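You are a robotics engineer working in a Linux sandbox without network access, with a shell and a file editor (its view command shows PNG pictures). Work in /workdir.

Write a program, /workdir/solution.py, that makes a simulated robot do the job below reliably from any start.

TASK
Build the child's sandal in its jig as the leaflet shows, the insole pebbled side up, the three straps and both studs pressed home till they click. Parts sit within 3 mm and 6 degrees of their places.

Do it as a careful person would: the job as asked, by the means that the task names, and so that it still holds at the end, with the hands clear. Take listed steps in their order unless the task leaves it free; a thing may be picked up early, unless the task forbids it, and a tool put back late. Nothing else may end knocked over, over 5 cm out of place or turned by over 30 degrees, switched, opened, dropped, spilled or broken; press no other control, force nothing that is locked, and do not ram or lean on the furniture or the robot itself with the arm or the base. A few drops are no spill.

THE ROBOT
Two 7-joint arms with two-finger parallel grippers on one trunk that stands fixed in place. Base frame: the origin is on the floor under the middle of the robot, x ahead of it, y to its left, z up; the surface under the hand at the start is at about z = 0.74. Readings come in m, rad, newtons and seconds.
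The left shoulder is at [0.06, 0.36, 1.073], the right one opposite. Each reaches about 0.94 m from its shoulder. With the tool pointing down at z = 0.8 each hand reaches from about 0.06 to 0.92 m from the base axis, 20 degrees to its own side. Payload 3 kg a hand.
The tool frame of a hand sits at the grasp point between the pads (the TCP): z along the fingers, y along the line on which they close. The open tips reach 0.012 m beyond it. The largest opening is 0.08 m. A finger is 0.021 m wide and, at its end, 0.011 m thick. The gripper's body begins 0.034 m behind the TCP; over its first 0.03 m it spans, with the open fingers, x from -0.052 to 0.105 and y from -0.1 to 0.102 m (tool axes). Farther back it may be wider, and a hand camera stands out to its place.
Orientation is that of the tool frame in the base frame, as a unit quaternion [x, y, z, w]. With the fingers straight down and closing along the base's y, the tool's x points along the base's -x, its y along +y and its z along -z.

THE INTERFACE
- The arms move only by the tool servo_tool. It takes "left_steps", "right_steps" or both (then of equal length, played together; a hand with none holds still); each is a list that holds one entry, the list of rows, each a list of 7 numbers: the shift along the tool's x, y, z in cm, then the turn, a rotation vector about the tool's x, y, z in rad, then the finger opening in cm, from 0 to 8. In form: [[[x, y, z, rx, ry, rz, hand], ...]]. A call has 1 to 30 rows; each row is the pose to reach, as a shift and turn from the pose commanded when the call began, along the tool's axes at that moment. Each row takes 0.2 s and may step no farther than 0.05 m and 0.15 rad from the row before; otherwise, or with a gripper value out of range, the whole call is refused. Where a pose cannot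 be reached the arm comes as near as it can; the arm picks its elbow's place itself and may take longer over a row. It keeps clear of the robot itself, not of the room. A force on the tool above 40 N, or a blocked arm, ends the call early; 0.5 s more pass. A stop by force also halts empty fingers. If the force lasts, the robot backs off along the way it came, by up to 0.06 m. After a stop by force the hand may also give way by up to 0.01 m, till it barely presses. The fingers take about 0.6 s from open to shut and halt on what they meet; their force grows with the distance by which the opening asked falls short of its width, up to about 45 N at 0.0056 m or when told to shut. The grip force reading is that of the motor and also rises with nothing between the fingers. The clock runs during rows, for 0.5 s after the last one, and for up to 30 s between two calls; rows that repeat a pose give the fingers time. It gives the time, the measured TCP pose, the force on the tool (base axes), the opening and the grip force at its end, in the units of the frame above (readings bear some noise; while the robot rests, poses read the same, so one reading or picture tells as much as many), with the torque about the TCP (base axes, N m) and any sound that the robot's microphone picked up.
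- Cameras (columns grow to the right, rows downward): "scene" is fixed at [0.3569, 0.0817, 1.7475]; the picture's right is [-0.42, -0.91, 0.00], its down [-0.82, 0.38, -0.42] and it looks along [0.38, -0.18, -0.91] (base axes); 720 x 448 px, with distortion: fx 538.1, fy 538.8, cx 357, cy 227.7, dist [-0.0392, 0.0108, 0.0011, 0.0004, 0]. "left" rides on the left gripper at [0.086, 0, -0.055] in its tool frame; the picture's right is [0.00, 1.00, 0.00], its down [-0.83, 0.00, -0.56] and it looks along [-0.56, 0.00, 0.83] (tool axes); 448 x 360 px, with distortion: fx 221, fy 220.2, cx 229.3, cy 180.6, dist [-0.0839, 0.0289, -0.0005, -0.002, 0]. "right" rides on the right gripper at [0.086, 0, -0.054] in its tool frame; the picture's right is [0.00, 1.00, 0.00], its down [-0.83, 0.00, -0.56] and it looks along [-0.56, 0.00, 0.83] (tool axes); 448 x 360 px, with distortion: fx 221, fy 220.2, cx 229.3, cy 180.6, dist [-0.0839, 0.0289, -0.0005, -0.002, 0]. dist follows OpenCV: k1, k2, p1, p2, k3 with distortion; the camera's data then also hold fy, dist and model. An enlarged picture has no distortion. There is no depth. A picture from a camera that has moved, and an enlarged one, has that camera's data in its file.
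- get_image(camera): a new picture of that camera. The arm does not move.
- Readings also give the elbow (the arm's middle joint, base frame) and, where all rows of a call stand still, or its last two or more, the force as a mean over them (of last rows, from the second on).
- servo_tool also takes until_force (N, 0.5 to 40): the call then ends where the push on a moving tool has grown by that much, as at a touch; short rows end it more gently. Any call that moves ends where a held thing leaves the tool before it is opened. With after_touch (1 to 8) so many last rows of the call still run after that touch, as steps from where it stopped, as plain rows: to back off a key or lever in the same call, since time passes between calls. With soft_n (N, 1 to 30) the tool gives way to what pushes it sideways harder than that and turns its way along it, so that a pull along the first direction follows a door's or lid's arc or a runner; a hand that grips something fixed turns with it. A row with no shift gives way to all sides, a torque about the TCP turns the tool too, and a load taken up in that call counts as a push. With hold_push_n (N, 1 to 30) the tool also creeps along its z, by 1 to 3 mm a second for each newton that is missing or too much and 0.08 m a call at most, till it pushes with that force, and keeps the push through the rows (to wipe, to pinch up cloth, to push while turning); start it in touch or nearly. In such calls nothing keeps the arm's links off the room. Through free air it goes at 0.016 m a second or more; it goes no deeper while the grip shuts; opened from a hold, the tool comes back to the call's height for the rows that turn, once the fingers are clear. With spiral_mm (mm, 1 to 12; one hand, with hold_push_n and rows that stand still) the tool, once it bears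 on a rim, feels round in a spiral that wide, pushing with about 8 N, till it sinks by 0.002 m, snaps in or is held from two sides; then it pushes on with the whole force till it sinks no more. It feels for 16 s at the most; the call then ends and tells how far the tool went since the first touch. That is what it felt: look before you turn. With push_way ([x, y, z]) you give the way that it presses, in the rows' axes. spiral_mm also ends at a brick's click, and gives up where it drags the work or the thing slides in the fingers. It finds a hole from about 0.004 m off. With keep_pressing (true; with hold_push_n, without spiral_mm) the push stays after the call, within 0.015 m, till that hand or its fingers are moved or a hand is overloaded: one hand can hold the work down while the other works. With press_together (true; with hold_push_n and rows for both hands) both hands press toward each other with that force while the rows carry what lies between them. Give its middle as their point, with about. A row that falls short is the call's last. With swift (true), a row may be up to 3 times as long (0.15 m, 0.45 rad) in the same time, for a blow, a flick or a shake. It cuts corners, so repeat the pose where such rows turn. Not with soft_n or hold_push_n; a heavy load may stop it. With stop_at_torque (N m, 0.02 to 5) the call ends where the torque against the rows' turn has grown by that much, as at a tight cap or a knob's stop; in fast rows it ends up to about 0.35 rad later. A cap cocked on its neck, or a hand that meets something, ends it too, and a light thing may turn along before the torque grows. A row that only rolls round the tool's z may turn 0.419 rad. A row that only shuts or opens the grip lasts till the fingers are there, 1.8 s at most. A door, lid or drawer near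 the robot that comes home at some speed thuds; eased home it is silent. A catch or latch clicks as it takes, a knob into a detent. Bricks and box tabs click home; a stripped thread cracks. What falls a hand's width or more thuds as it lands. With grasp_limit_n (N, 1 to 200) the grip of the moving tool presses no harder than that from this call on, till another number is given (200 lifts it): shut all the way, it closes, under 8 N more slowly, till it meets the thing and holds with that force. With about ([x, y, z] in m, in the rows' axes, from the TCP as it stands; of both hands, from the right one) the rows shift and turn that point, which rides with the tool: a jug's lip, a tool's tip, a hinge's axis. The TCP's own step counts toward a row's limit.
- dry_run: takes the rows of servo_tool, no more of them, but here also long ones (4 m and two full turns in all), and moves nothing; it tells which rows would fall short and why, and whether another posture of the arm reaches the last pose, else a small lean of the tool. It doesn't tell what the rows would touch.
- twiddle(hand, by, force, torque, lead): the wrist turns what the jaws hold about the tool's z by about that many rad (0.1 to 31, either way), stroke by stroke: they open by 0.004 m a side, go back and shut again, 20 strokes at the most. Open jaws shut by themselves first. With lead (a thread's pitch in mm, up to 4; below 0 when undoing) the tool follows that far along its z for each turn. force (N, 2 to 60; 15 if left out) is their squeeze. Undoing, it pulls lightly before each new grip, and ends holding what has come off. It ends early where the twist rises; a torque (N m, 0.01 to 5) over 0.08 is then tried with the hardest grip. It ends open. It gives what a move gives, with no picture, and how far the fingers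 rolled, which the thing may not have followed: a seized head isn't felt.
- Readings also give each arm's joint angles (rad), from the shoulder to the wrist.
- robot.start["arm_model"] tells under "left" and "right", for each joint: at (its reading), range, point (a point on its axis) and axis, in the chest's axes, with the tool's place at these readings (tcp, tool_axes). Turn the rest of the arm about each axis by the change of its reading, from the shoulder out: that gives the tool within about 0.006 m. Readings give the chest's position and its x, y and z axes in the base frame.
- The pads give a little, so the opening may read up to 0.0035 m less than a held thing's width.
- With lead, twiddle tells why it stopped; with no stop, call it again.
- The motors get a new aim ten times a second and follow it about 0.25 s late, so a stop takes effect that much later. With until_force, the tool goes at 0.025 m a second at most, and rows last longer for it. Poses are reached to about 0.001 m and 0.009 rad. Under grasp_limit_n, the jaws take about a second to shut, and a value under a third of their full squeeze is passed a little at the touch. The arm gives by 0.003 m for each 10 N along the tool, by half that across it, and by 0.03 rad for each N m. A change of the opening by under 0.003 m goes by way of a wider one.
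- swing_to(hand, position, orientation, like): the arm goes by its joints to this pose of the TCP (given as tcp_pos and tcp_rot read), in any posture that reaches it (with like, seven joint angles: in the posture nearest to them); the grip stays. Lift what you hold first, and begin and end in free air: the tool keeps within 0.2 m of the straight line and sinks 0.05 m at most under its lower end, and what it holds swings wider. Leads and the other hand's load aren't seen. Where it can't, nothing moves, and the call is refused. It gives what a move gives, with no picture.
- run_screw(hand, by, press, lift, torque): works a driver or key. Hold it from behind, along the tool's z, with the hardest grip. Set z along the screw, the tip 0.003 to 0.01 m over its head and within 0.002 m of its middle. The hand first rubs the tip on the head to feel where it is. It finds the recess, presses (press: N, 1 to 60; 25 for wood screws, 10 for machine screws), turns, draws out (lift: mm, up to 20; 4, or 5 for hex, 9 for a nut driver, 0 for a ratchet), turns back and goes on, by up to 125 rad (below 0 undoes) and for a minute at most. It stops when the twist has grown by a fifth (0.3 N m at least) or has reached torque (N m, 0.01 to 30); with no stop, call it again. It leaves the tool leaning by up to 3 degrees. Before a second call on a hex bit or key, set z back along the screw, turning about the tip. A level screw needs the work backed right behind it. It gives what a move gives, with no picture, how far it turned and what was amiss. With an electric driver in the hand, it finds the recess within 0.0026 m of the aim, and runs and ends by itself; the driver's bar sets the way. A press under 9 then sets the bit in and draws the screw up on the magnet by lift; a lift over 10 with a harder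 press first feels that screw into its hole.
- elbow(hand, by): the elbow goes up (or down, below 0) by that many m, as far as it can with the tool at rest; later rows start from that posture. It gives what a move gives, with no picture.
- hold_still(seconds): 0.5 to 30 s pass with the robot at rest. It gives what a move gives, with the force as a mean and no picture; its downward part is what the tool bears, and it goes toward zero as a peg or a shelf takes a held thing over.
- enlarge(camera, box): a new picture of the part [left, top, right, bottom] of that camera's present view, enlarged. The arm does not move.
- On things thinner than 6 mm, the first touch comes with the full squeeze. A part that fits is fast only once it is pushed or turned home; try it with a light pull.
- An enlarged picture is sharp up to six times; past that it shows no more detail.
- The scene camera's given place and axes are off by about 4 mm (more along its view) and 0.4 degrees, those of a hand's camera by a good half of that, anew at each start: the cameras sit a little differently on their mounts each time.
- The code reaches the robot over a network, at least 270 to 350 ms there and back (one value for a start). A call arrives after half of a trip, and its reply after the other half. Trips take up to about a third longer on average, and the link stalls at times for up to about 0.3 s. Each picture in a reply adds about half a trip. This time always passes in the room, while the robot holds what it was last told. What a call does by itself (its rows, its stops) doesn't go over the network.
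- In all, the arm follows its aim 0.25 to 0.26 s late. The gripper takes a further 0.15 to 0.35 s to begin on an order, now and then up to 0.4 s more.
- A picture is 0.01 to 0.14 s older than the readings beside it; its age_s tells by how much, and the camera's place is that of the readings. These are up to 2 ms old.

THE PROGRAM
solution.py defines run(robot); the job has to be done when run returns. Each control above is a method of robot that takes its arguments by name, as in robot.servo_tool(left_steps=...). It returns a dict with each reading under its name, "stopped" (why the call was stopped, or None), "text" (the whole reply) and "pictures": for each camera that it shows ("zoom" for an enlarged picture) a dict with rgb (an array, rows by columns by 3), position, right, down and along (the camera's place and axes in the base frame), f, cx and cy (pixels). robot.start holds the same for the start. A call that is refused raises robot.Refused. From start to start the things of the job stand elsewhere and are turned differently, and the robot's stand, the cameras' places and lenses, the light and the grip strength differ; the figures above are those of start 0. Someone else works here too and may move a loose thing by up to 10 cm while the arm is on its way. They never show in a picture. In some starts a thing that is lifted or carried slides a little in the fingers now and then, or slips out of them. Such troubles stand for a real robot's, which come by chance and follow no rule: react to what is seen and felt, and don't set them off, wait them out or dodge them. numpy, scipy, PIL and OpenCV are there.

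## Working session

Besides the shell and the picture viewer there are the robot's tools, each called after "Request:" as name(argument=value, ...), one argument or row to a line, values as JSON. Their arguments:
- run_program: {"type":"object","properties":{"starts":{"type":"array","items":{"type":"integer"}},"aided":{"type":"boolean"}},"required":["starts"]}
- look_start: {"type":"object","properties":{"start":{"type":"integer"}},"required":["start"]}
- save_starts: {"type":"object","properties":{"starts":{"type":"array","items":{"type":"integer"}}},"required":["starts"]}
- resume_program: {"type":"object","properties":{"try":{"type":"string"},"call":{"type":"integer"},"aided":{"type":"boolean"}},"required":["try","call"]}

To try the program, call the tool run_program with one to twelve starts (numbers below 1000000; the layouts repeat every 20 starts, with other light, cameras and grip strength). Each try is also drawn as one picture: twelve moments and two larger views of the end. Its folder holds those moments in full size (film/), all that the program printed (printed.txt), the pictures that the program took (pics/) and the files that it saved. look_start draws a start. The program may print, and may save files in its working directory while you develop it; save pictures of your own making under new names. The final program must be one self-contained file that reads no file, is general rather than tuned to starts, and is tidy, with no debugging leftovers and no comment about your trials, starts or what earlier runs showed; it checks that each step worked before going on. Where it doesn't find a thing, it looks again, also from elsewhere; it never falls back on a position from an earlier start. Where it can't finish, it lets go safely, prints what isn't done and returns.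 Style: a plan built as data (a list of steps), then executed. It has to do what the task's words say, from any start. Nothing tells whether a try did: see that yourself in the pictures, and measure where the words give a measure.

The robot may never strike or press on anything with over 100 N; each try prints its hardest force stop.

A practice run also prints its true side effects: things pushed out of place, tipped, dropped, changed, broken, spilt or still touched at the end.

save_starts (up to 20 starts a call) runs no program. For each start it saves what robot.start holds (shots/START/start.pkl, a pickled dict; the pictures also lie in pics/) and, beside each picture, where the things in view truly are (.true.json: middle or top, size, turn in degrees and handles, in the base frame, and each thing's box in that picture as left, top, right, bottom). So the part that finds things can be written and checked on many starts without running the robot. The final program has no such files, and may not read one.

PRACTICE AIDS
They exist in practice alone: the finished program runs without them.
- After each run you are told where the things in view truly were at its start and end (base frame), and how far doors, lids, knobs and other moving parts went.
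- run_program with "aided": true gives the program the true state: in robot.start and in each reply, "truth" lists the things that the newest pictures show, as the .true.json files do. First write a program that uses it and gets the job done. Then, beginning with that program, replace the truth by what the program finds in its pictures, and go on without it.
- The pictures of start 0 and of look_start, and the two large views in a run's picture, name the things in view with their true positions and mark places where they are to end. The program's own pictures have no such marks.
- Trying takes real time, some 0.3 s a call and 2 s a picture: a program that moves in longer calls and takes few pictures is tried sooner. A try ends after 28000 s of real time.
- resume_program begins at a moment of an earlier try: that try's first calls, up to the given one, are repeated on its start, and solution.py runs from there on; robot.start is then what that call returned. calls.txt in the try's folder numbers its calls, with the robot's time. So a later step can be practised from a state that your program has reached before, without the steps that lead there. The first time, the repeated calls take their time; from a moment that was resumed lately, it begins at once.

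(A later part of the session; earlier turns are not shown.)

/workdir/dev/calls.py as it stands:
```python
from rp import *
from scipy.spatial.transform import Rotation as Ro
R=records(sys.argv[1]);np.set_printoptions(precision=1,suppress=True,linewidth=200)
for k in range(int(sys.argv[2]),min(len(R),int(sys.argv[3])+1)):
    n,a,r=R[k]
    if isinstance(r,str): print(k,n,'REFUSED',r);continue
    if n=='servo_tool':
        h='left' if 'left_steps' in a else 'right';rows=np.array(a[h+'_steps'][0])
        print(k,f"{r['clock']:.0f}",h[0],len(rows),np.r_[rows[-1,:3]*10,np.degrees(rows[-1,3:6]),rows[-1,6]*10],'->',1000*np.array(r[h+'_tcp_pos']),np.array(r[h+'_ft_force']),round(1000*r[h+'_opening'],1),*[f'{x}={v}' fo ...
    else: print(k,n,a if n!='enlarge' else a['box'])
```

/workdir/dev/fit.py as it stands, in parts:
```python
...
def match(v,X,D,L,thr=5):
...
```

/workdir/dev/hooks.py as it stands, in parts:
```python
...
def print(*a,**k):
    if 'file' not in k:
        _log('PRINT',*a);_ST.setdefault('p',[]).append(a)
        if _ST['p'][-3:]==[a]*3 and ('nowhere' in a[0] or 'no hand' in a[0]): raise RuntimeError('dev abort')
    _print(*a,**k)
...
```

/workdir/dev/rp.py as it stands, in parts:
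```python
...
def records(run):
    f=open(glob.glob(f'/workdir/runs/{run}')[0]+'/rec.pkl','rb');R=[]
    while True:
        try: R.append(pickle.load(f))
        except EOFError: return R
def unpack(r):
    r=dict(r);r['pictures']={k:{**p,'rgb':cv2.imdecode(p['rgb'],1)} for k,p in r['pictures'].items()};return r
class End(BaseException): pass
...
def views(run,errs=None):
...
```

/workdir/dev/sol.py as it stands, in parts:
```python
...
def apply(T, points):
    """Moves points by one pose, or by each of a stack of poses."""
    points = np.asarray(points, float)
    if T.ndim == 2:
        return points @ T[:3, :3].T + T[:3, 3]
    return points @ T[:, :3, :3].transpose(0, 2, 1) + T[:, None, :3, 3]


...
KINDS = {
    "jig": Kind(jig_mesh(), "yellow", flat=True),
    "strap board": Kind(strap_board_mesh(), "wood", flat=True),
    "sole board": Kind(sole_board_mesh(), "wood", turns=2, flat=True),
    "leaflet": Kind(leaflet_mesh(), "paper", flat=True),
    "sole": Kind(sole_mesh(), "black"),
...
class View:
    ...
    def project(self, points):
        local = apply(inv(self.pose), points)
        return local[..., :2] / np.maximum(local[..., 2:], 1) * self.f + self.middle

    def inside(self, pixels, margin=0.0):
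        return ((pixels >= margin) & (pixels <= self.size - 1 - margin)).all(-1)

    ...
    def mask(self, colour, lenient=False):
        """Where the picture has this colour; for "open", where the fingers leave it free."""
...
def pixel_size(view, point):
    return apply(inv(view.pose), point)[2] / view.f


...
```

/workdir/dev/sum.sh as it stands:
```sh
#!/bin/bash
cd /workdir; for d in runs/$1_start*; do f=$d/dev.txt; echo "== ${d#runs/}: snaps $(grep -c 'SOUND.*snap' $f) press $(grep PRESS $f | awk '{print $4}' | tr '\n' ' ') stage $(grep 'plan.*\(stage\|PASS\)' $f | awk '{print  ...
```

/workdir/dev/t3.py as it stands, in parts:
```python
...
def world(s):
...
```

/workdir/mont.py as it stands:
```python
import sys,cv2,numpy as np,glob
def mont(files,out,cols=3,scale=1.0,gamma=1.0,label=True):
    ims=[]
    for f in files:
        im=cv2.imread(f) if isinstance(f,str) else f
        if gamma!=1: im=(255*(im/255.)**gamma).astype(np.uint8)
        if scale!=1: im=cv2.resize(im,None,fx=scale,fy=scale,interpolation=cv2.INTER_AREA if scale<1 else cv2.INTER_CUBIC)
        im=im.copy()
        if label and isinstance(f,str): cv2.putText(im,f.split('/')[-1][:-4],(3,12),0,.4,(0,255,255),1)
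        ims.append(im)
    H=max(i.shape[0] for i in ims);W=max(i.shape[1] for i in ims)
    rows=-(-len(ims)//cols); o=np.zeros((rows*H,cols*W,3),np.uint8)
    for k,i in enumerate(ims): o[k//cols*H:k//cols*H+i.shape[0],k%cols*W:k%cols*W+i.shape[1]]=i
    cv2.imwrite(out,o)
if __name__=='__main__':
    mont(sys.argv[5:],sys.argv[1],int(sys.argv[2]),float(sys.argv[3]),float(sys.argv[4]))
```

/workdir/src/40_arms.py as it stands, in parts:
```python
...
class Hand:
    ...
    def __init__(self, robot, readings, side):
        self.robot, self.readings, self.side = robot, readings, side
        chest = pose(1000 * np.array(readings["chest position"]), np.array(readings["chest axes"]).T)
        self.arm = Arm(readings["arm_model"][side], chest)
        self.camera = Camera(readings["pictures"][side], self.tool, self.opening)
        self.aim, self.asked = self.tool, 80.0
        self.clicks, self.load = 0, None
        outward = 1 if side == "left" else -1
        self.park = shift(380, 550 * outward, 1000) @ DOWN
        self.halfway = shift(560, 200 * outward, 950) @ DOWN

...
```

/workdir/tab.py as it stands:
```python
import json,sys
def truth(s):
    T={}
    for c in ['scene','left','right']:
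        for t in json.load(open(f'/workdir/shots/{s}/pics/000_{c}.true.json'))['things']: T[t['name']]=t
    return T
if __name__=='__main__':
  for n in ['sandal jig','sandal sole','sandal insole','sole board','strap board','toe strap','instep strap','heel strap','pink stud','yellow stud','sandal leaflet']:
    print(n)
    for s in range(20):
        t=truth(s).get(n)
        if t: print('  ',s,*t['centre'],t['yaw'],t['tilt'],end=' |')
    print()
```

```bash
cd /workdir; dev/sum.sh 028; ls -la runs/028_start51 | head -20; tail -8 runs/028_start51/dev.txt | cut -c1-200; tail -5 runs/028_start51/calls.txt | cut -c1-200; cat runs/028_start51/printed.txt | tail; free -m
```

```text
== 028_start41: snaps 5 press  stage  false 0 [443 857s] END real 1076.71 cpu 106.27
== 028_start42: snaps 5 press  stage  false 0 [478 858s] END real 1060.43 cpu 109.39
== 028_start43: snaps 5 press core  stage  false 0 [457 855s] END real 1082.66 cpu 121.54
== 028_start44: snaps 5 press  stage toe  false 0 [467 876s] END real 1053.35 cpu 99.08
== 028_start45: snaps 5 press core  stage  false 0 [476 872s] END real 1110.71 cpu 126.28
== 028_start46: snaps 5 press  stage  false 0 [446 805s] END real 1068.77 cpu 113.03
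== 028_start47: snaps 5 press  stage  false 2 [469 888s] END real 1074.24 cpu 104.98
== 028_start48: snaps 5 press core  stage heel  false 0 [483 946s] END real 1144.39 cpu 125.61
== 028_start49: snaps 5 press ring  stage  false 3 [495 957s] END real 1154.06 cpu 130.90
== 028_start50: snaps 5 press sole sole  stage pink pink pink  false 15 [790 1699s] END real 1805.46 cpu 295.15
[415 897s] REFUSED swing_to it found no way there; nothing moved
[419 904s] REFUSED swing_to it found no way there; nothing moved
== 028_start51: snaps 3 press core  stage  false 0 
== 028_start60: snaps 5 press  stage  false 0 [515 964s] END real 1197.36 cpu 126.36
[392 734s] REFUSED swing_to it found no way there; nothing moved
total 23728
drwxr-xr-x  4 agent agent     4096 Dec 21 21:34 .
drwxr-xr-x 99 agent agent     4096 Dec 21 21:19 ..
-rw-r--r--  1 agent agent     8042 Jan  1  1970 calls.txt
-rw-r--r--  1 agent agent    10045 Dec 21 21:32 dev.txt
drwxr-xr-x  2 agent agent     4096 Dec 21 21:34 film
-rw-r--r--  1 agent agent  1645159 Jan  1  1970 film.png
-rw-r--r--  1 agent agent    56392 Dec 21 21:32 meas.pkl
drwxr-xr-x  2 agent agent    12288 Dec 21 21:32 pics
-rw-r--r--  1 agent agent        0 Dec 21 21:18 printed.txt
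-rw-r--r--  1 agent agent 22393871 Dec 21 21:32 rec.pkl
-rw-r--r--  1 agent agent   108183 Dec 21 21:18 solution.py
-rw-r--r--  1 agent agent     3413 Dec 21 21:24 state118.pkl
-rw-r--r--  1 agent agent     3415 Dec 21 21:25 state148.pkl
-rw-r--r--  1 agent agent     3417 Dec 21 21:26 state178.pkl
-rw-r--r--  1 agent agent     3418 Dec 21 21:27 state226.pkl
-rw-r--r--  1 agent agent     3420 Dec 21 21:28 state263.pkl
-rw-r--r--  1 agent agent     3422 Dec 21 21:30 state303.pkl
-rw-r--r--  1 agent agent     3425 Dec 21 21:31 state341.pkl
-rw-r--r--  1 agent agent     3409 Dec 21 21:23 state87.pkl
[364 691s] mouth 9.10 10.70 [0.1,-0.1] [0.8,0.2] [0.6,-1.9,3.] [-140.,0.,20.]
[365 692s] mouth 6.90 9.20 [0.1,-0.2] [0.4,0.1] [-2.7,1.9,6.5] [-170.,20.,-90.]
[366 694s] mouth 4.70 5.00 [-0.1,-0.1] [0.4,-0.1] [0.4,0.8,0.2] [0.,20.,-30.]
[367 695s] push 3.50 [-0.8,-0.3,-0.7] [-10.,10.,20.] 0
[368 697s] push 3.50 [-0.3,0.1,1.3] [-20.,-80.,-10.] 0
[369 698s] SOUND heard: snap
[369 698s] push 2.50 [-2.1,1.8,7.4] [-60.,-40.,-10.] 0
[370 700s] push 2.50 [-1.7,0.4,10.1] [-30.,20.,-20.] 1
374 706.0 s servo_tool
375 708.0 s swing_to
376 708.3 s enlarge
377 711.9 s swing_to
378 712.2 s enlarge
               total        used        free      shared  buff/cache   available
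Mem:            3987         278        3800          13          62        3708
Swap:              0           0           0
```

```bash
cd /workdir; grep -vE "mouth|push|hold|load shift|sight" runs/028_start50/dev.txt | cut -c1-200 | head -150
```

```text
[57 142s] measure toe strap False (746.3,120.1,757.0) y-51.0 t90.1 [0.2, 0.12] 4.68
[61 159s] measure toe strap False (746.3,120.1,757.0) y-51.0 t90.1 [0.09, 0.14] 4.87
[70 195s] measure toe strap False (763.7,-316.3,758.0) y87.7 t113.0 [0.04, 0.01] 3.81
[74 206s] measure toe strap False (624.9,84.0,780.1) y-90.1 t41.8 [0.02, 0.04] 4.52
[83 241s] measure toe strap False (876.9,552.1,774.6) y-33.8 t17.6 [0.01, 0.1] 3.70
[87 253s] measure toe strap False (557.9,289.9,773.5) y118.9 t90.4 [0.02, 0.03] 3.48
[96 286s] measure toe strap False (470.3,-418.0,773.5) y-90.1 t92.2 [0.04, 0.06] 3.58
[104 314s] measure toe strap True (873.5,-281.8,762.2) y89.6 t0.3 [0.87, 0.74] 0.83
[109 324s] measure sole True (632.6,284.5,768.5) y-5.5 t0.1 [0.71, 0.78] 1.10
[109 324s] plan sole left final w58.3 tilt 0/0 0.12
[116 340s] picked sole 58.30
[159 402s] measure sole True (669.5,113.6,768.6) y-2.1 t3.3 [0.75, 0.73] 3.68
[159 402s] offset sole [7.3,3.9] [4.6,-0.8,5.6] base (665.2,114.6,752.0) y0.1 t0.0
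[163 412s] measure jig True (665.5,114.5,752.0) y-0.1 t0.0 [0.67, 0.74] 1.54
[163 412s] PRESS sole
[167 425s] felt 3.50 at [0.3,-0.,4.6] [-0.3,0.1,0.]
[180 447s] measure sole True (668.5,113.7,767.6) y-1.8 t3.8 [0.78, 0.76] 3.95
[180 447s] offset sole [5.9,4.2] [3.6,-0.8,4.6] base (665.2,114.6,752.0) y0.1 t0.0
[184 458s] measure jig False (665.2,114.6,752.0) y0.1 t0.0 [0.57, -1] 3.77
[184 458s] PRESS sole
[188 473s] felt 3.50 at [-0.2,-0.1,4.3] [-0.3,0.5,0.]
[198 490s] measure sole True (667.9,114.0,767.9) y-1.7 t3.7 [0.78, 0.75] 4.19
[198 490s] offset sole [5.7,4.1] [3.,-0.4,4.9] base (665.2,114.6,752.0) y0.1 t0.0
[202 501s] measure jig False (665.2,114.6,752.0) y0.1 t0.0 [0.63, 0.4] 3.69
[202 501s] plan sole left final w58.3 tilt 4/0 0.12
[210 521s] picked sole 58.60
[237 561s] measure sole True (664.3,114.3,762.5) y0.0 t0.1 [0.77, 0.8] 1.17
[237 561s] offset sole [0.6,0.1] [-0.6,-0.1,-0.5] base (665.2,114.6,752.0) y0.1 t0.0
[237 561s] DONE sole
[242 573s] measure cushion True (723.6,-185.5,759.1) y-1.2 t0.2 [0.91, 0.95] 0.89
[242 573s] plan cushion right final w30 tilt 10/10 0.36
[249 588s] picked cushion 28.80
[267 615s] measure cushion True (709.9,114.1,763.4) y0.1 t0.0 [0.99, 0.64] 1.00
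[267 615s] offset cushion [0.3,0.] [0.2,-0.2,-0.3] base (663.6,114.5,763.0) y0.1 t0.0
[267 615s] DONE cushion
[271 624s] measure shank True (646.2,-189.0,759.4) y-1.1 t0.2 [0.84, 0.92] 0.76
[271 624s] plan shank right final w56 tilt 0/0 0.13
[278 640s] picked shank 54.60
[297 675s] measure shank True (647.6,118.7,763.4) y-0.0 t0.1 [0.98, 0.98] 6.19
[297 675s] offset shank [0.6,0.2] [-0.3,-0.6,-0.3] base (663.8,114.5,763.0) y0.2 t0.0
[297 675s] DONE shank
[301 683s] measure ring True (566.3,-187.5,759.6) y-14.8 t0.1 [0.83, 0.83] 1.01
[301 683s] plan ring left final w31.1 tilt 0/0 0.58
[309 703s] picked ring 29.10
[328 733s] measure ring True (595.4,116.6,764.0) y-87.6 t0.7 [0.8, 0.79] 1.42
[328 733s] offset ring [0.6,0.7] [-0.3,0.4,0.3] base (664.6,115.3,763.0) y-0.0 t0.0
[328 733s] DONE ring
[332 741s] measure core True (558.0,-127.1,760.2) y-26.1 t0.7 [0.84, 0.82] 0.80
[332 741s] plan core left final w17 tilt 1/0 0.67
[339 758s] picked core 15.40
[358 786s] measure core True (595.5,116.6,764.0) y40.0 t0.5 [0.99, 1.0] 0.89
[358 786s] offset core [0.4,0.5] [0.2,0.2,0.3] base (595.3,116.4,763.7) y-0.0 t0.0
[358 786s] DONE core
[362 794s] measure sole True (664.5,115.1,763.2) y-0.2 t0.4 [0.73, 0.72] 1.17
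[366 800s] check cushion [0.9948978275660065, 0.9938594270685762] (np.float64(0.92540285477268), np.float64(0.59724236144223))
[366 800s] check shank [0.9894352582692956, 0.9926606405310496] (np.float64(0.9822400465290674), np.float64(0.2962876262046265))
[366 800s] check ring [0.8652119160546484, 0.8873311342896788] (np.float64(0.11105034676516068), np.float64(0.3132743855532831))
[366 800s] check core [0.9909766863222814, 0.8408012146240591] (np.float64(0.23750277068796757), np.float64(0.006585190009075902))
[370 808s] measure insole True (645.3,409.2,761.7) y-5.6 t0.4 [0.87, 0.94] 0.76
[370 808s] plan insole left final w50.3 tilt 0/0 0.13
[377 824s] picked insole 49.40
[396 853s] measure insole True (664.7,115.3,771.6) y-0.1 t0.1 [0.92, 0.88] 0.94
[396 853s] offset insole [0.5,0.1] [0.3,0.3,0.2] base (664.4,114.8,763.0) y-0.1 t0.0
[396 853s] DONE insole
[401 866s] measure toe strap True (873.6,-281.8,762.3) y89.6 t0.3 [0.88, 0.73] 0.83
[401 866s] plan toe strap right final w21.0 tilt 16/16 3.21
[408 886s] picked toe strap 19.90
[415 897s] REFUSED swing_to it found no way there; nothing moved
[419 904s] REFUSED swing_to it found no way there; nothing moved
[421 916s] felt 10 at [-10.8,-8.7,-11.1] [0.,0.3,0.9]
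[421 916s] PRINT toe strap: the right hand met something; looking again.
[436 950s] measure instep strap True (853.8,-232.9,770.2) y-81.9 t0.1 [0.75, 0.79] 0.85
[440 958s] measure heel strap True (635.6,-70.4,766.2) y23.0 t31.3 [0.81, 0.84] 2.22
[444 967s] measure pink stud True (635.8,-275.9,747.5) y-1.8 t0.3 [0.85, 0.88] 0.82
[449 978s] measure yellow stud True (825.1,62.4,747.5) y10.0 t0.2 [0.83, 0.87] 0.91
[454 991s] measure toe strap True (873.6,-285.3,762.3) y91.7 t0.2 [0.86, 0.75] 0.81
[458 998s] measure sole True (664.2,114.7,762.3) y-0.2 t0.1 [0.71, 0.7] 1.24
[458 998s] plan toe strap right final w21.0 tilt 16/16 3.32
[465 1022s] picked toe strap 20.10
[480 1047s] SOUND heard: snap
[492 1071s] measure toe strap True (718.7,115.1,783.9) y0.1 t0.3 [0.77, 0.75] 1.03
[492 1071s] offset toe strap [0.2,0.3] [0.1,0.1,-0.9] base (664.4,115.1,763.0) y-0.1 t0.0
[492 1071s] DONE toe strap
[497 1083s] measure instep strap True (854.1,-232.8,770.0) y-81.9 t0.0 [0.79, 0.76] 0.78
[497 1083s] plan instep strap right final w24.0 tilt 10/10 0.47
[504 1098s] picked instep strap 23.40
[518 1120s] SOUND heard: snap
[531 1140s] measure instep strap True (678.7,117.6,791.6) y0.2 t0.4 [0.79, 0.78] 0.95
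[531 1140s] offset instep strap [0.2,0.5] [0.2,-0.1,-1.1] base (664.4,115.1,763.0) y-0.1 t0.0
[531 1140s] DONE instep strap
[535 1148s] measure heel strap True (635.8,-70.4,765.7) y23.1 t31.8 [0.81, 0.74] 1.45
[535 1148s] plan heel strap left final w65.8 tilt 12/20 0.10
[543 1169s] picked heel strap 65.00
[558 1192s] SOUND heard: snap
[568 1208s] measure heel strap True (585.5,116.8,790.6) y-0.2 t0.6 [0.61, 0.87] 0.86
[568 1208s] offset heel strap [0.3,0.6] [0.2,0.2,-0.8] base (664.4,115.1,763.0) y-0.1 t0.0
[568 1208s] DONE heel strap
[573 1221s] measure pink stud True (635.9,-275.7,746.8) y1.2 t0.2 [0.85, 0.81] 0.71
[573 1221s] plan pink stud right final w19 tilt 10/10 1.09
[580 1239s] picked pink stud 18.20
[582 1245s] STOP stopped (right hand): the held thing left the tool; the commanded pose is now the measured one
[582 1245s] PRINT pink stud: the right hand was stopped (stopped (right hand): the held thing left the tool; the commanded pose is now the measured one); looking again.
[587 1256s] measure yellow stud True (825.1,62.5,747.5) y8.4 t0.1 [0.85, 0.88] 0.97
[593 1266s] measure pink stud False (726.1,74.2,746.6) y-166.9 t0.2 [-1, -1] 2.08
[599 1278s] measure pink stud False (726.1,74.2,746.6) y-166.9 t0.2 [-1, -1] 2.70
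[609 1301s] measure pink stud True (765.6,-18.1,757.3) y89.6 t89.8 [0.55, 0.89] 2.73
[613 1312s] measure sole True (664.4,114.9,762.6) y-0.0 t0.3 [0.75, 0.7] 1.07
[613 1312s] plan pink stud right stage (544.1,-5.0,757.3) y-173.9 t19.8 gap4.0 slack5 w20.0 tilt 21/55 10.27
[621 1339s] picked pink stud 17.50
[623 1344s] STOP stopped (right hand): the held thing left the tool; the commanded pose is now the measured one
[623 1344s] PRINT pink stud: the right hand was stopped (stopped (right hand): the held thing left the tool; the commanded pose is now the measured one); looking again.
[629 1356s] measure yellow stud True (825.4,62.3,747.4) y6.1 t0.0 [0.85, 0.84] 0.78
[633 1363s] measure pink stud False (595.0,-20.3,758.7) y124.1 t45.2 [-1, -1] 2.41
[639 1380s] measure pink stud False (595.0,-20.3,758.7) y124.1 t45.2 [-1, -1] 2.48
[647 1394s] measure pink stud True (637.3,35.6,749.4) y81.6 t89.8 [0.8, 0.82] 2.60
[651 1404s] measure sole True (664.5,115.1,762.6) y-0.0 t0.4 [0.7, 0.75] 1.23
[651 1404s] plan pink stud left stage (544.1,-5.0,759.5) y-127.7 t54.8 gap4.0 slack5 w14.0 tilt 0/35 8.27
[659 1433s] picked pink stud 12.00
[663 1440s] STOP stopped in row 1 (left hand): the held thing left the tool; the commanded pose is now the measured one
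[663 1440s] felt 6 at [0.1,0.3,43.6] [0.2,-0.3,-0.5]
[672 1455s] measure pink stud False (543.9,-4.4,806.7) y-127.5 t54.8 [-1, -1] 1.67
[676 1464s] measure pink stud False (543.9,-4.4,806.7) y-127.5 t54.8 [-1, 0.01] 1.90
[684 1480s] measure pink stud True (569.9,37.9,749.8) y7.7 t86.0 [0.74, 0.75] 2.67
[688 1489s] measure sole True (664.9,115.0,762.4) y-0.1 t0.0 [0.72, 0.74] 1.36
[688 1489s] plan pink stud left stage (533.7,255.0,758.5) y32.0 t31.0 gap2.0 slack5 w20.0 tilt 30/25 4.82
[695 1510s] picked pink stud 18.00
[701 1526s] felt 3.50 at [0.1,-0.3,1.] [0.1,0.5,-0.7]
[710 1541s] measure pink stud True (534.5,260.7,755.6) y62.8 t0.2 [0.85, 0.92] 0.96
[714 1550s] measure sole True (664.8,115.1,762.3) y-0.1 t0.6 [0.73, 0.72] 1.12
[714 1550s] plan pink stud left final w19 tilt 0/0 1.73
[721 1570s] picked pink stud 17.90
[733 1591s] SOUND heard: snap
[745 1611s] measure pink stud True (718.7,115.4,815.0) y-120.3 t0.0 [0.94, 0.88] 1.18
[745 1611s] offset pink stud [1.1,0.1] [-0.1,-0.3,1.] base (718.8,115.7,784.7) y0.2 t0.0
[745 1611s] DONE pink stud
[749 1621s] measure yellow stud True (825.2,62.4,747.3) y6.9 t0.3 [0.82, 0.85] 0.90
[749 1621s] plan yellow stud left final w22 tilt 15/15 1.52
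[758 1645s] picked yellow stud 20.10
[770 1662s] SOUND heard: snap
[781 1680s] measure yellow stud True (678.6,117.5,830.5) y36.7 t0.7 [0.89, 0.87] 1.00
[781 1680s] offset yellow stud [0.8,0.7] [0.1,-0.4,0.7] base (678.5,117.9,792.6) y0.2 t0.0
[781 1680s] DONE yellow stud
[785 1687s] measure sole True (664.4,115.0,762.5) y0.0 t0.0 [0.72, 0.72] 1.55
[789 1694s] check sole [0.7502785348575527, 0.6708877424975018] (np.float64(0.5640578466565732), np.float64(0.3251623309002192))
[789 1694s] check insole [0.8851901564138034, 0.8428169707280591] (np.float64(0.09147323253626181), np.float64(0.5277641956776941))
[789 1694s] check toe strap [0.880338211874427, 0.7836128663927076] (np.float64(1.1268114918704433), np.float64(0.12242882747317466))
[789 1694s] check instep strap [0.7014046243508977, 0.7770429059201538] (np.float64(0.6687759797136568), np.float64(0.09160922705980573))
[789 1694s] check heel strap [0.7590235863187849, 0.6909593438343501] (np.float64(0.48534891340763575), np.float64(0.10913709565535636))
[789 1694s] check pink stud [0.89430035727011, 0.8946558534454] (np.float64(0.5773341158717601), np.float64(0.007228497761660845))
[789 1694s] check yellow stud [0.8722051167908645, 0.9307830033641863] (np.float64(0.7456285256309325), np.float64(0.37543002129793807))
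```

```bash
cd /workdir; awk '/picked sole/{f=1} f{print} /PRESS sole/{exit}' runs/028_start50/dev.txt | cut -c1-170; cd dev; python3 calls.py 028_start50 407 424 | cut -c1-330; echo; python3 calls.py 028_start60 388 396 | cut -c1-330
```

```text
[116 340s] picked sole 58.30
[120 344s] hold 0.31 0.32 1.02
[120 344s] load shift [0.,0.1,-0.5] rot [-0.,-0.,0.] open 56.70
[122 347s] hold 0.30 0.31 1.68
[122 347s] load shift [0.2,0.,7.1] rot [-0.,-0.,-0.] open 56.70
[123 350s] mouth 11.50 13.00 [0.,0.] [0.3,0.1] [0.,0.6,0.3] [-40.,-190.,0.]
[124 352s] mouth 9.30 11.40 [0.,0.1] [0.5,0.3] [2.3,-1.,0.6] [-110.,-250.,-30.]
[125 353s] mouth 7.10 9.30 [0.2,-0.] [0.2,0.2] [-1.2,-0.2,3.6] [-100.,-220.,40.]
[126 354s] mouth 4.90 9.10 [0.1,-0.1] [0.2,0.1] [-1.,-0.1,5.2] [-110.,-140.,70.]
[127 356s] mouth 2.70 6.10 [0.,-0.1] [0.1,-0.1] [-3.6,0.7,8.1] [-180.,-190.,90.]
[128 357s] mouth 0.50 6.10 [-0.3,0.] [0.2,-0.1] [-1.,0.3,8.9] [-280.,-270.,50.]
[129 358s] mouth 0.00 6.00 [-0.4,0.] [0.2,-0.1] [-0.8,0.2,8.1] [-310.,-270.,60.]
[130 359s] mouth 0.00 6.00 [-0.5,0.] [0.3,-0.2] [-2.7,1.2,11.5] [-200.,90.,0.]
[131 361s] mouth 6.70 6.30 [-1.,0.3] [-0.8,-0.2] [3.,-1.6,-1.2] [-70.,-100.,110.]
[132 362s] mouth 4.50 6.10 [-0.7,0.2] [-0.9,-0.3] [-0.1,-0.4,1.7] [-170.,-230.,130.]
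[133 363s] mouth 2.30 6.00 [-0.7,0.1] [-0.8,-0.3] [-3.8,0.9,5.9] [-210.,-60.,0.]
[134 365s] mouth 0.10 5.90 [-1.1,0.2] [-0.7,-0.2] [-0.5,0.5,10.2] [-190.,120.,90.]
[135 367s] mouth 6.60 6.10 [-1.3,0.6] [-0.9,-0.3] [1.6,-2.,0.3] [-100.,-180.,70.]
[136 368s] mouth 4.40 6.00 [-1.2,0.4] [-1.,-0.3] [2.7,-1.6,1.9] [-110.,-120.,100.]
[137 369s] mouth 2.20 6.00 [-0.9,0.3] [-1.,-0.3] [0.6,-1.,5.1] [-200.,-10.,80.]
[138 370s] mouth 0.00 5.80 [-0.9,0.2] [-1.,-0.3] [-3.1,-0.3,13.5] [-260.,140.,70.]
[139 372s] mouth 6.50 6.10 [-1.3,0.1] [-0.9,-0.4] [0.,0.1,0.5] [-130.,-170.,60.]
[140 374s] mouth 4.30 6.00 [-1.3,0.1] [-1.,-0.4] [3.1,-1.4,0.6] [-160.,-250.,30.]
[141 375s] mouth 2.10 6.00 [-1.1,-0.] [-1.,-0.4] [-4.,1.6,10.1] [-200.,140.,-100.]
[142 377s] mouth 6.70 6.40 [-1.5,0.2] [-1.1,-0.5] [0.6,-1.,-0.2] [-50.,-40.,70.]
[143 378s] mouth 4.50 6.10 [-1.4,0.1] [-1.,-0.5] [0.8,-0.8,1.7] [-110.,-180.,10.]
[144 379s] mouth 2.30 6.00 [-1.3,0.1] [-1.2,-0.4] [0.,0.1,6.4] [-90.,120.,-10.]
[145 381s] mouth 0.10 5.90 [-1.3,0.1] [-1.2,-0.4] [-1.9,-0.1,9.7] [-250.,80.,110.]
[146 383s] mouth 6.60 6.50 [-1.7,0.] [-1.3,-0.5] [0.9,-1.2,-1.5] [-60.,-60.,30.]
[147 384s] mouth 4.40 6.00 [-1.6,-0.1] [-0.9,-0.6] [-1.8,1.2,2.4] [-130.,-250.,-40.]
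[148 385s] mouth 2.20 5.90 [-1.8,0.] [-0.9,-0.6] [-1.4,0.3,8.4] [-170.,30.,-120.]
[149 386s] mouth 0.00 5.90 [-1.9,0.1] [-0.9,-0.6] [-3.5,1.1,10.2] [-310.,-300.,-100.]
[150 388s] mouth 6.60 6.20 [-2.2,0.2] [-1.8,-0.5] [1.4,-1.6,-0.8] [-80.,-100.,60.]
[159 402s] measure sole True (669.5,113.6,768.6) y-2.1 t3.3 [0.75, 0.73] 3.68
[159 402s] offset sole [7.3,3.9] [4.6,-0.8,5.6] base (665.2,114.6,752.0) y0.1 t0.0
[163 412s] measure jig True (665.5,114.5,752.0) y-0.1 t0.0 [0.67, 0.74] 1.54
[163 412s] PRESS sole
407 884 r 2 [ 0.  0.  0.  0. -0.  0.  0.] -> [ 874.9 -283.   783.2] [0.1 0.8 1.1] 19.9 grasp_limit_n=40 
408 886 r 4 [  2.7  -3.1 -14.4   0.   -0.    0.    0. ] -> [ 875.8 -283.3  798.2] [ 0.4  1.4 -0.8] 19.9 
409 887 r 3 [ 10.3 -12.  -55.9   0.   -0.    0.    0. ] -> [ 875.9 -283.1  855.7] [0.3 0.5 0.2] 19.9 
410 swing_to {'hand': 'right', 'position': [0.7174278356919429, 0.11333744738031115, 0.8613324134320336], 'orientation': [0.7071923328290357, -0.6939812080806147, 0.13448643795411208, -0.0135087092355945], 'like': [0.6733593327685606, 1.2048052052598612, 0.007531613301354055, 0.7782335983440681, -0.3030183111448094, 1.1169547400
411 hold_still {'seconds': 0.5}
412 895 r 6 [-4.8  5.7 26.9 -0.  -0.   0.   0. ] -> [717.  113.3 833.6] [-0.3  0.4 -0.2] 19.9 until_force=10 
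413 enlarge [77, 107, 392, 360]
414 897 r 3 [ 11.8 -14.2 -66.6  -0.   -0.    0.    0. ] -> [717.4 113.2 902.6] [ 0.1 -0.1 -0.6] 19.9 
415 swing_to REFUSED it found no way there; nothing moved
416 swing_to {'hand': 'right', 'position': [0.56, -0.2, 0.95], 'orientation': [0.0, 1.0, 0.0, 6.123233995736766e-17], 'like': [0.3000540001463945, 0.09769548262439773, 0.009260139765771915, 2.2867111701000233, -0.001187834239790635, 0.7572741498782558, 0.3105386356651927]}
417 hold_still {'seconds': 0.5}
418 904 r 3 [  0.    0.  -63.2   0.    0.    0.    0. ] -> [ 560.  -200.6 1012.4] [ 0.2  0.1 -0.6] 20.0 
419 swing_to REFUSED it found no way there; nothing moved
420 912 r 30 [-157.6  315.9  114.1   21.     2.5  -88.5    0. ] -> [707.6 109.  884.4] [ 0.  -1.   0.2] 20.0 
421 916 r 13 [-16.1  12.8  59.7   0.   -0.    0.    0. ] -> [706.8 107.2 824.8] [0.  0.3 0.9] 19.9 until_force=10 stopped in row 13 
422 917 r 3 [ 16.1 -12.8 -59.7  -0.    0.   -0.    0. ] -> [707.8 108.  885.8] [ 0.3 -0.3  0.3] 19.9 
423 swing_to {'hand': 'right', 'position': [0.875312653016414, -0.2824387212373299, 0.8974853138032113], 'orientation': [0.9905219059944128, 0.005606336092926687, 0.08922674868696072, -0.10427612411076108], 'like': [0.05656119661904432, 1.109367048724107, 0.010579984736133589, 0.9840504398420281, 0.24737583281763784, 0.870939280
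424 hold_still {'seconds': 0.5}

388 729 r 8 [-7.  -0.   9.8 -0.  -0.  -0.  73.8] -> [ 642.9 -369.5  770.2] [ 0.1 -0.5 -0.5] 73.9 until_force=5 
389 731 r 2 [ 0. -0.  0. -0. -0. -0.  0.] -> [ 642.6 -369.7  770.1] [ 0.1 -0.2  0.4] 64.8 grasp_limit_n=40 
390 732 r 4 [  8.7   0.1 -12.2  -0.   -0.   -0.    0. ] -> [ 641.7 -369.8  786.1] [-0.3  0.2 -0.6] 64.8 
391 734 r 3 [ 41.8   0.2 -58.8   0.   -0.   -0.    0. ] -> [ 643.4 -369.9  857.7] [-0.1  0.  -0.4] 64.8 
392 swing_to REFUSED it found no way there; nothing moved
393 swing_to {'hand': 'right', 'position': [0.56, -0.2, 0.95], 'orientation': [0.0, 1.0, 0.0, 6.123233995736766e-17], 'like': [0.30094196211190627, 0.09831511262513531, 0.008730398750400135, 2.285692239837717, -0.0012289381645935976, 0.7577173552885962, 0.3108854780891237]}
394 hold_still {'seconds': 0.5}
395 swing_to {'hand': 'right', 'position': [0.7022107830610401, 0.015126065210970168, 0.8282195183908443], 'orientation': [0.9963410971407877, 0.005606495776675108, -0.08528152856468113, 0.00021503271657250314], 'like': [0.5047615293495903, 1.029843156545189, 0.007961721257348005, 1.0613957765137398, 0.08047045754060488, 1.20162
396 hold_still {'seconds': 0.5}
```

```bash
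cd /workdir; grep -E "^\[(40[89]|41[0-9]|42[0-9]|46[5-9]|47[0-2]) " runs/028_start50/dev.txt | cut -c1-170; cd dev; cat > q1.py <<'EOF'
from load import *
from rp import *
R=records('028_start50')
np.set_printoptions(precision=3,suppress=True,linewidth=200)
for k in (410,412,415,419,420,421):
    n,a,r=R[k]
    print(k,n,{x:np.array(y) for x,y in a.items() if 'steps' not in x and x!='hand'})
    if not isinstance(r,str): print('   ',r['text'][:520].replace('\n',' | '));print('   ',r['right_joint angles'], r['pictures'].keys())
print(R[413][2]['pictures']['zoom']['rgb'].shape, unpack(R[413][2])['pictures']['zoom']['rgb'].shape)
print(R[0][2]['arm_model']['right']['range'])
EOF
python3 q1.py
```

```text
[408 886s] picked toe strap 19.90
[413 895s] hold 0.48 0.66 5.38
[413 895s] load shift [0.1,0.7,2.5] rot [0.4,-5.3,-1.1] open 19.90
[415 897s] REFUSED swing_to it found no way there; nothing moved
[419 904s] REFUSED swing_to it found no way there; nothing moved
[421 916s] felt 10 at [-10.8,-8.7,-11.1] [0.,0.3,0.9]
[421 916s] PRINT toe strap: the right hand met something; looking again.
[465 1022s] picked toe strap 20.10
[470 1031s] hold 0.50 0.81 1.52
[470 1031s] load shift [0.,0.1,-0.1] rot [0.7,-0.6,-1.2] open 19.80
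[472 1034s] hold 0.82 0.82 0.17
[472 1034s] load shift [0.1,0.,-0.1] rot [-0.,-0.,0.] open 19.80
410 swing_to {'position': array([0.717, 0.113, 0.861]), 'orientation': array([ 0.707, -0.694,  0.134, -0.014]), 'like': array([ 0.673,  1.205,  0.008,  0.778, -0.303,  1.117, -0.786])}
    clock: 891.4 | left_tcp_pos: [0.3805, 0.5502, 1.0004] | left_tcp_rot: [0.003, 1.0, 0.0, 0.0] | left_ft_force: [0.1, -0.5, -0.1] | left_wrist_torque: [0.0, -0.01, 0.0] | left_opening: 0.0801 | left_grasp_force: 0.1 | left_joint angles: [-0.524, -0.443, -0.012, 2.721, -0.007, 0.864, -0.534] | left_elbow: [0.0052, 0.3306, 1.3956] | right_tcp_pos: [0.7172, 0.1136, 0.8619] | right_tcp_rot: [0.708, -0.694, 0.134, -0.014] | right_ft_force: [0.5, 0.0, -0.5] | right_wrist_torque: [-0.05, 0.01, 0.0] | right_opening: 0.0199 | right_grasp_force: 42.3 | rig
    [0.665, 1.155, 0.03, 0.796, -0.318, 1.148, -0.789] dict_keys([])
412 servo_tool {'until_force': array(10)}
    clock: 894.8 | left_tcp_pos: [0.3805, 0.55, 1.0005] | left_tcp_rot: [0.003, 1.0, 0.0, 0.0] | left_ft_force: [-0.8, -0.5, 0.9] | left_wrist_torque: [-0.02, -0.02, -0.03] | left_opening: 0.0801 | left_grasp_force: 0.1 | left_joint angles: [-0.524, -0.443, -0.012, 2.721, -0.007, 0.864, -0.534] | left_elbow: [0.0052, 0.3306, 1.3956] | right_tcp_pos: [0.717, 0.1133, 0.8336] | right_tcp_rot: [0.708, -0.694, 0.134, -0.013] | right_ft_force: [-0.3, 0.4, -0.2] | right_wrist_torque: [0.0, -0.02, 0.01] | right_opening: 0.0199 | right_grasp_force: 42.1 | r
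    [0.665, 1.206, 0.026, 0.777, -0.321, 1.119, -0.782] dict_keys([])
415 swing_to {'position': array([0.718, 0.116, 0.899]), 'orientation': array([-0.694,  0.701, -0.164, -0.019]), 'like': array([ 0.703,  1.327, -0.009,  0.68 , -0.335,  1.307, -0.768])}
419 swing_to {'position': array([0.718, 0.116, 0.899]), 'orientation': array([-0.694,  0.701, -0.164, -0.019]), 'like': array([ 0.703,  1.327, -0.009,  0.68 , -0.335,  1.307, -0.768])}
420 servo_tool {}
    clock: 911.6 | left_tcp_pos: [0.3807, 0.5499, 1.0005] | left_tcp_rot: [0.003, 1.0, 0.0, 0.0] | left_ft_force: [0.2, -0.4, -0.2] | left_wrist_torque: [-0.01, 0.01, 0.0] | left_opening: 0.0801 | left_grasp_force: 0.0 | left_joint angles: [-0.522, -0.443, -0.012, 2.721, -0.007, 0.864, -0.534] | left_elbow: [0.0052, 0.3306, 1.3956] | right_tcp_pos: [0.7076, 0.109, 0.8844] | right_tcp_rot: [-0.697, 0.697, -0.164, -0.036] | right_ft_force: [0.0, -1.0, 0.2] | right_wrist_torque: [-0.02, -0.01, 0.0] | right_opening: 0.02 | right_grasp_force: 42.5 | rig
    [0.677, 1.325, 0.124, 0.421, -0.457, 1.463, -0.794] dict_keys([])
421 servo_tool {'until_force': array(10)}
    clock: 915.5 | left_tcp_pos: [0.3805, 0.55, 1.0005] | left_tcp_rot: [0.003, 1.0, 0.0, 0.0] | left_ft_force: [-0.3, 0.4, -0.6] | left_wrist_torque: [0.02, -0.01, 0.01] | left_opening: 0.0801 | left_grasp_force: 0.0 | left_joint angles: [-0.524, -0.443, -0.012, 2.721, -0.007, 0.864, -0.534] | left_elbow: [0.0052, 0.3306, 1.3956] | right_tcp_pos: [0.7068, 0.1072, 0.8248] | right_tcp_rot: [-0.697, 0.698, -0.163, -0.036] | right_ft_force: [0.0, 0.3, 0.9] | right_wrist_torque: [0.07, 0.0, 0.02] | right_opening: 0.0199 | right_grasp_force: 42.1 | righ
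    [0.705, 1.349, -0.009, 0.524, -0.333, 1.328, -0.777] dict_keys([])
(226054,) (358, 448, 3)
[[-2.86234, 2.86234], [-1.72788, 1.72788], [-2.86234, 2.86234], [0.10472, 3.03687], [-2.86234, 2.86234], [-0.57596, 3.12414], [-3.64774, 2.07694]]
```

```bash
cd /workdir/dev; cat > q1.py <<'EOF'
from load import *
from rp import *
import re,collections
R=records('028_start50')
for k in (412,420,421,422):
    n,a,r=R[k]
    print(k,[l for l in r['text'].split('\n') if not re.match('(left|right)_|clock|chest',l)], r['stopped'])
# all unusual reply lines in all recent runs
C=collections.Counter()
for d in sorted(glob.glob('/workdir/runs/02[678]_*')):
    for n,a,r in records(d.split('/')[-1])[1:]:
        if isinstance(r,str): continue
        for l in r['text'].split('\n'):
            if not re.match('(left|right)_|clock|chest',l): C[re.sub(r'-?[\d.]+','#',l)[:200]]+=1
for l,c in C.most_common(40): print(c,l)
EOF
python3 q1.py
```

```text
412 ["right joints allow a turn about the tool's z of: [2.967, -2.967]"] None
420 ['right hand out of reach, approached as far as the arm can: row 30 (row 30: the arm is stretched; short by 0.019 m and 0.035 rad)', "right joints allow a turn about the tool's z of: [2.967, -2.793]"] None
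421 ["right joints allow a turn about the tool's z of: [2.967, -2.793]", "stopped in row 13 (right hand): the force on the tool changed by as much as was asked; the commanded pose now lies on the row's line, as far along as the tool got"] stopped in row 13 (right hand): the force on the tool changed by as much as was asked; the commanded pose now lies on the row's line, as far along as the tool got
422 ["right joints allow a turn about the tool's z of: [2.967, -2.793]"] None
4754 right joints allow a turn about the tool's z of: [#, #]
4132 # times; it has an f, cx and cy of its own
2429 left joints allow a turn about the tool's z of: [#, #]
184 stops so far: #, the hardest at # N
154 heard: snap
41 stopped in row # (right hand): the force on the tool changed by as much as was asked; the commanded pose now lies on the row's line, as far along as the tool got
24 stopped in row # (left hand): the force on the tool changed by as much as was asked; the commanded pose now lies on the row's line, as far along as the tool got
3 stopped (right hand): the held thing left the tool; the commanded pose is now the measured one
2 stopped in row # (left hand): the held thing left the tool; the commanded pose is now the measured one
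1 stopped in row # (right hand): the force on the tool passed its limit at # N (the readings are from after the stop); the commanded pose is now the measured one
1 stopped (left hand): the held thing left the tool; the commanded pose is now the measured one
1 heard: pop
1 right hand out of reach, approached as far as the arm can: row # (row #: the arm is stretched; short by # m and # rad)
1 stopped in row # (right hand): the held thing left the tool; the commanded pose is now the measured one
```

```bash
cd /workdir; grep -E "sight toe|measure toe" runs/028_start50/dev.txt | head -14 | cut -c1-230; cd dev; cat > q2.py <<'EOF'
from load import *
from rp import *
run='028_start50'
V,c=views(run);ks=[k for k in V if 36<k<=53];print(ks)
from t3 import world
W=world(10);at=W['toe strap'];ims=[]
for k in ks:
    v=V[k];p=v.project(apply(at,KINDS['toe strap'].mesh.centre))
    if v.inside(p,0):
        im=cv2.cvtColor(v.rgb,cv2.COLOR_RGB2BGR);m=(v.mask('grey')*255).astype(np.uint8)
        x,y=np.clip(p.astype(int),50,v.size-50);print(k,p,pixel_size(v,at[:3,3]))
        ims+= [cv2.resize(im[y-50:y+50,x-50:x+50],None,fx=3,fy=3),cv2.resize(cv2.cvtColor(m,cv2.COLOR_GRAY2BGR)[y-50:y+50,x-50:x+50],None,fx=3,fy=3)]
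mont(ims,'../pics/m.png',4,1)
EOF
python3 q2.py
```

```text
[53 106s] sight toe strap [('(746.3,120.1,757.0) y-51.0 t90.1', 0.29), ('(874.6,-295.4,766.1) y71.8 t0.0', 0.21), ('(877.8,-297.8,761.8) y69.7 t0.0', 0.21)] 23.84
[57 142s] measure toe strap False (746.3,120.1,757.0) y-51.0 t90.1 [0.2, 0.12] 4.68
[61 159s] measure toe strap False (746.3,120.1,757.0) y-51.0 t90.1 [0.09, 0.14] 4.87
[65 171s] sight toe strap [('(763.7,-316.3,758.0) y87.7 t113.0', 0.31), ('(624.9,84.0,780.1) y-90.1 t41.8', 0.28)] 13.96
[70 195s] measure toe strap False (763.7,-316.3,758.0) y87.7 t113.0 [0.04, 0.01] 3.81
[74 206s] measure toe strap False (624.9,84.0,780.1) y-90.1 t41.8 [0.02, 0.04] 4.52
[78 218s] sight toe strap [('(876.9,552.1,774.6) y-33.8 t17.6', 0.38), ('(557.9,289.9,773.5) y118.9 t90.4', 0.38)] 11.62
[83 241s] measure toe strap False (876.9,552.1,774.6) y-33.8 t17.6 [0.01, 0.1] 3.70
[87 253s] measure toe strap False (557.9,289.9,773.5) y118.9 t90.4 [0.02, 0.03] 3.48
[91 263s] sight toe strap [('(470.3,-418.0,773.5) y-90.1 t92.2', 0.34), ('(522.8,-367.4,766.5) y14.9 t0.0', 0.14)] 11.43
[96 286s] measure toe strap False (470.3,-418.0,773.5) y-90.1 t92.2 [0.04, 0.06] 3.58
[100 297s] sight toe strap [('(874.3,-284.8,761.4) y86.0 t0.0', 0.49), ('(874.3,-284.8,761.4) y86.0 t0.0', 0.49), ('(757.5,56.0,779.0) y169.1 t118.8', 0.43)] 10.22
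[104 314s] measure toe strap True (873.5,-281.8,762.2) y89.6 t0.3 [0.87, 0.74] 0.83
[401 866s] measure toe strap True (873.6,-281.8,762.3) y89.6 t0.3 [0.88, 0.73] 0.83
no balance list index out of range
[38, 40, 42, 44, 46, 48, 51, 53]
38 [235.05168747 309.34909037] 2.1456810171938914
42 [104.32475345 183.56767608] 1.3735360165219803
44 [221.73314505 260.38454195] 1.7576723147973552
46 [110.87672203 319.20178617] 2.25742250002378
51 [ 51.56691177 344.48753131] 2.568608406683178
53 [426.91564217 334.72782821] 2.430887325091958
```

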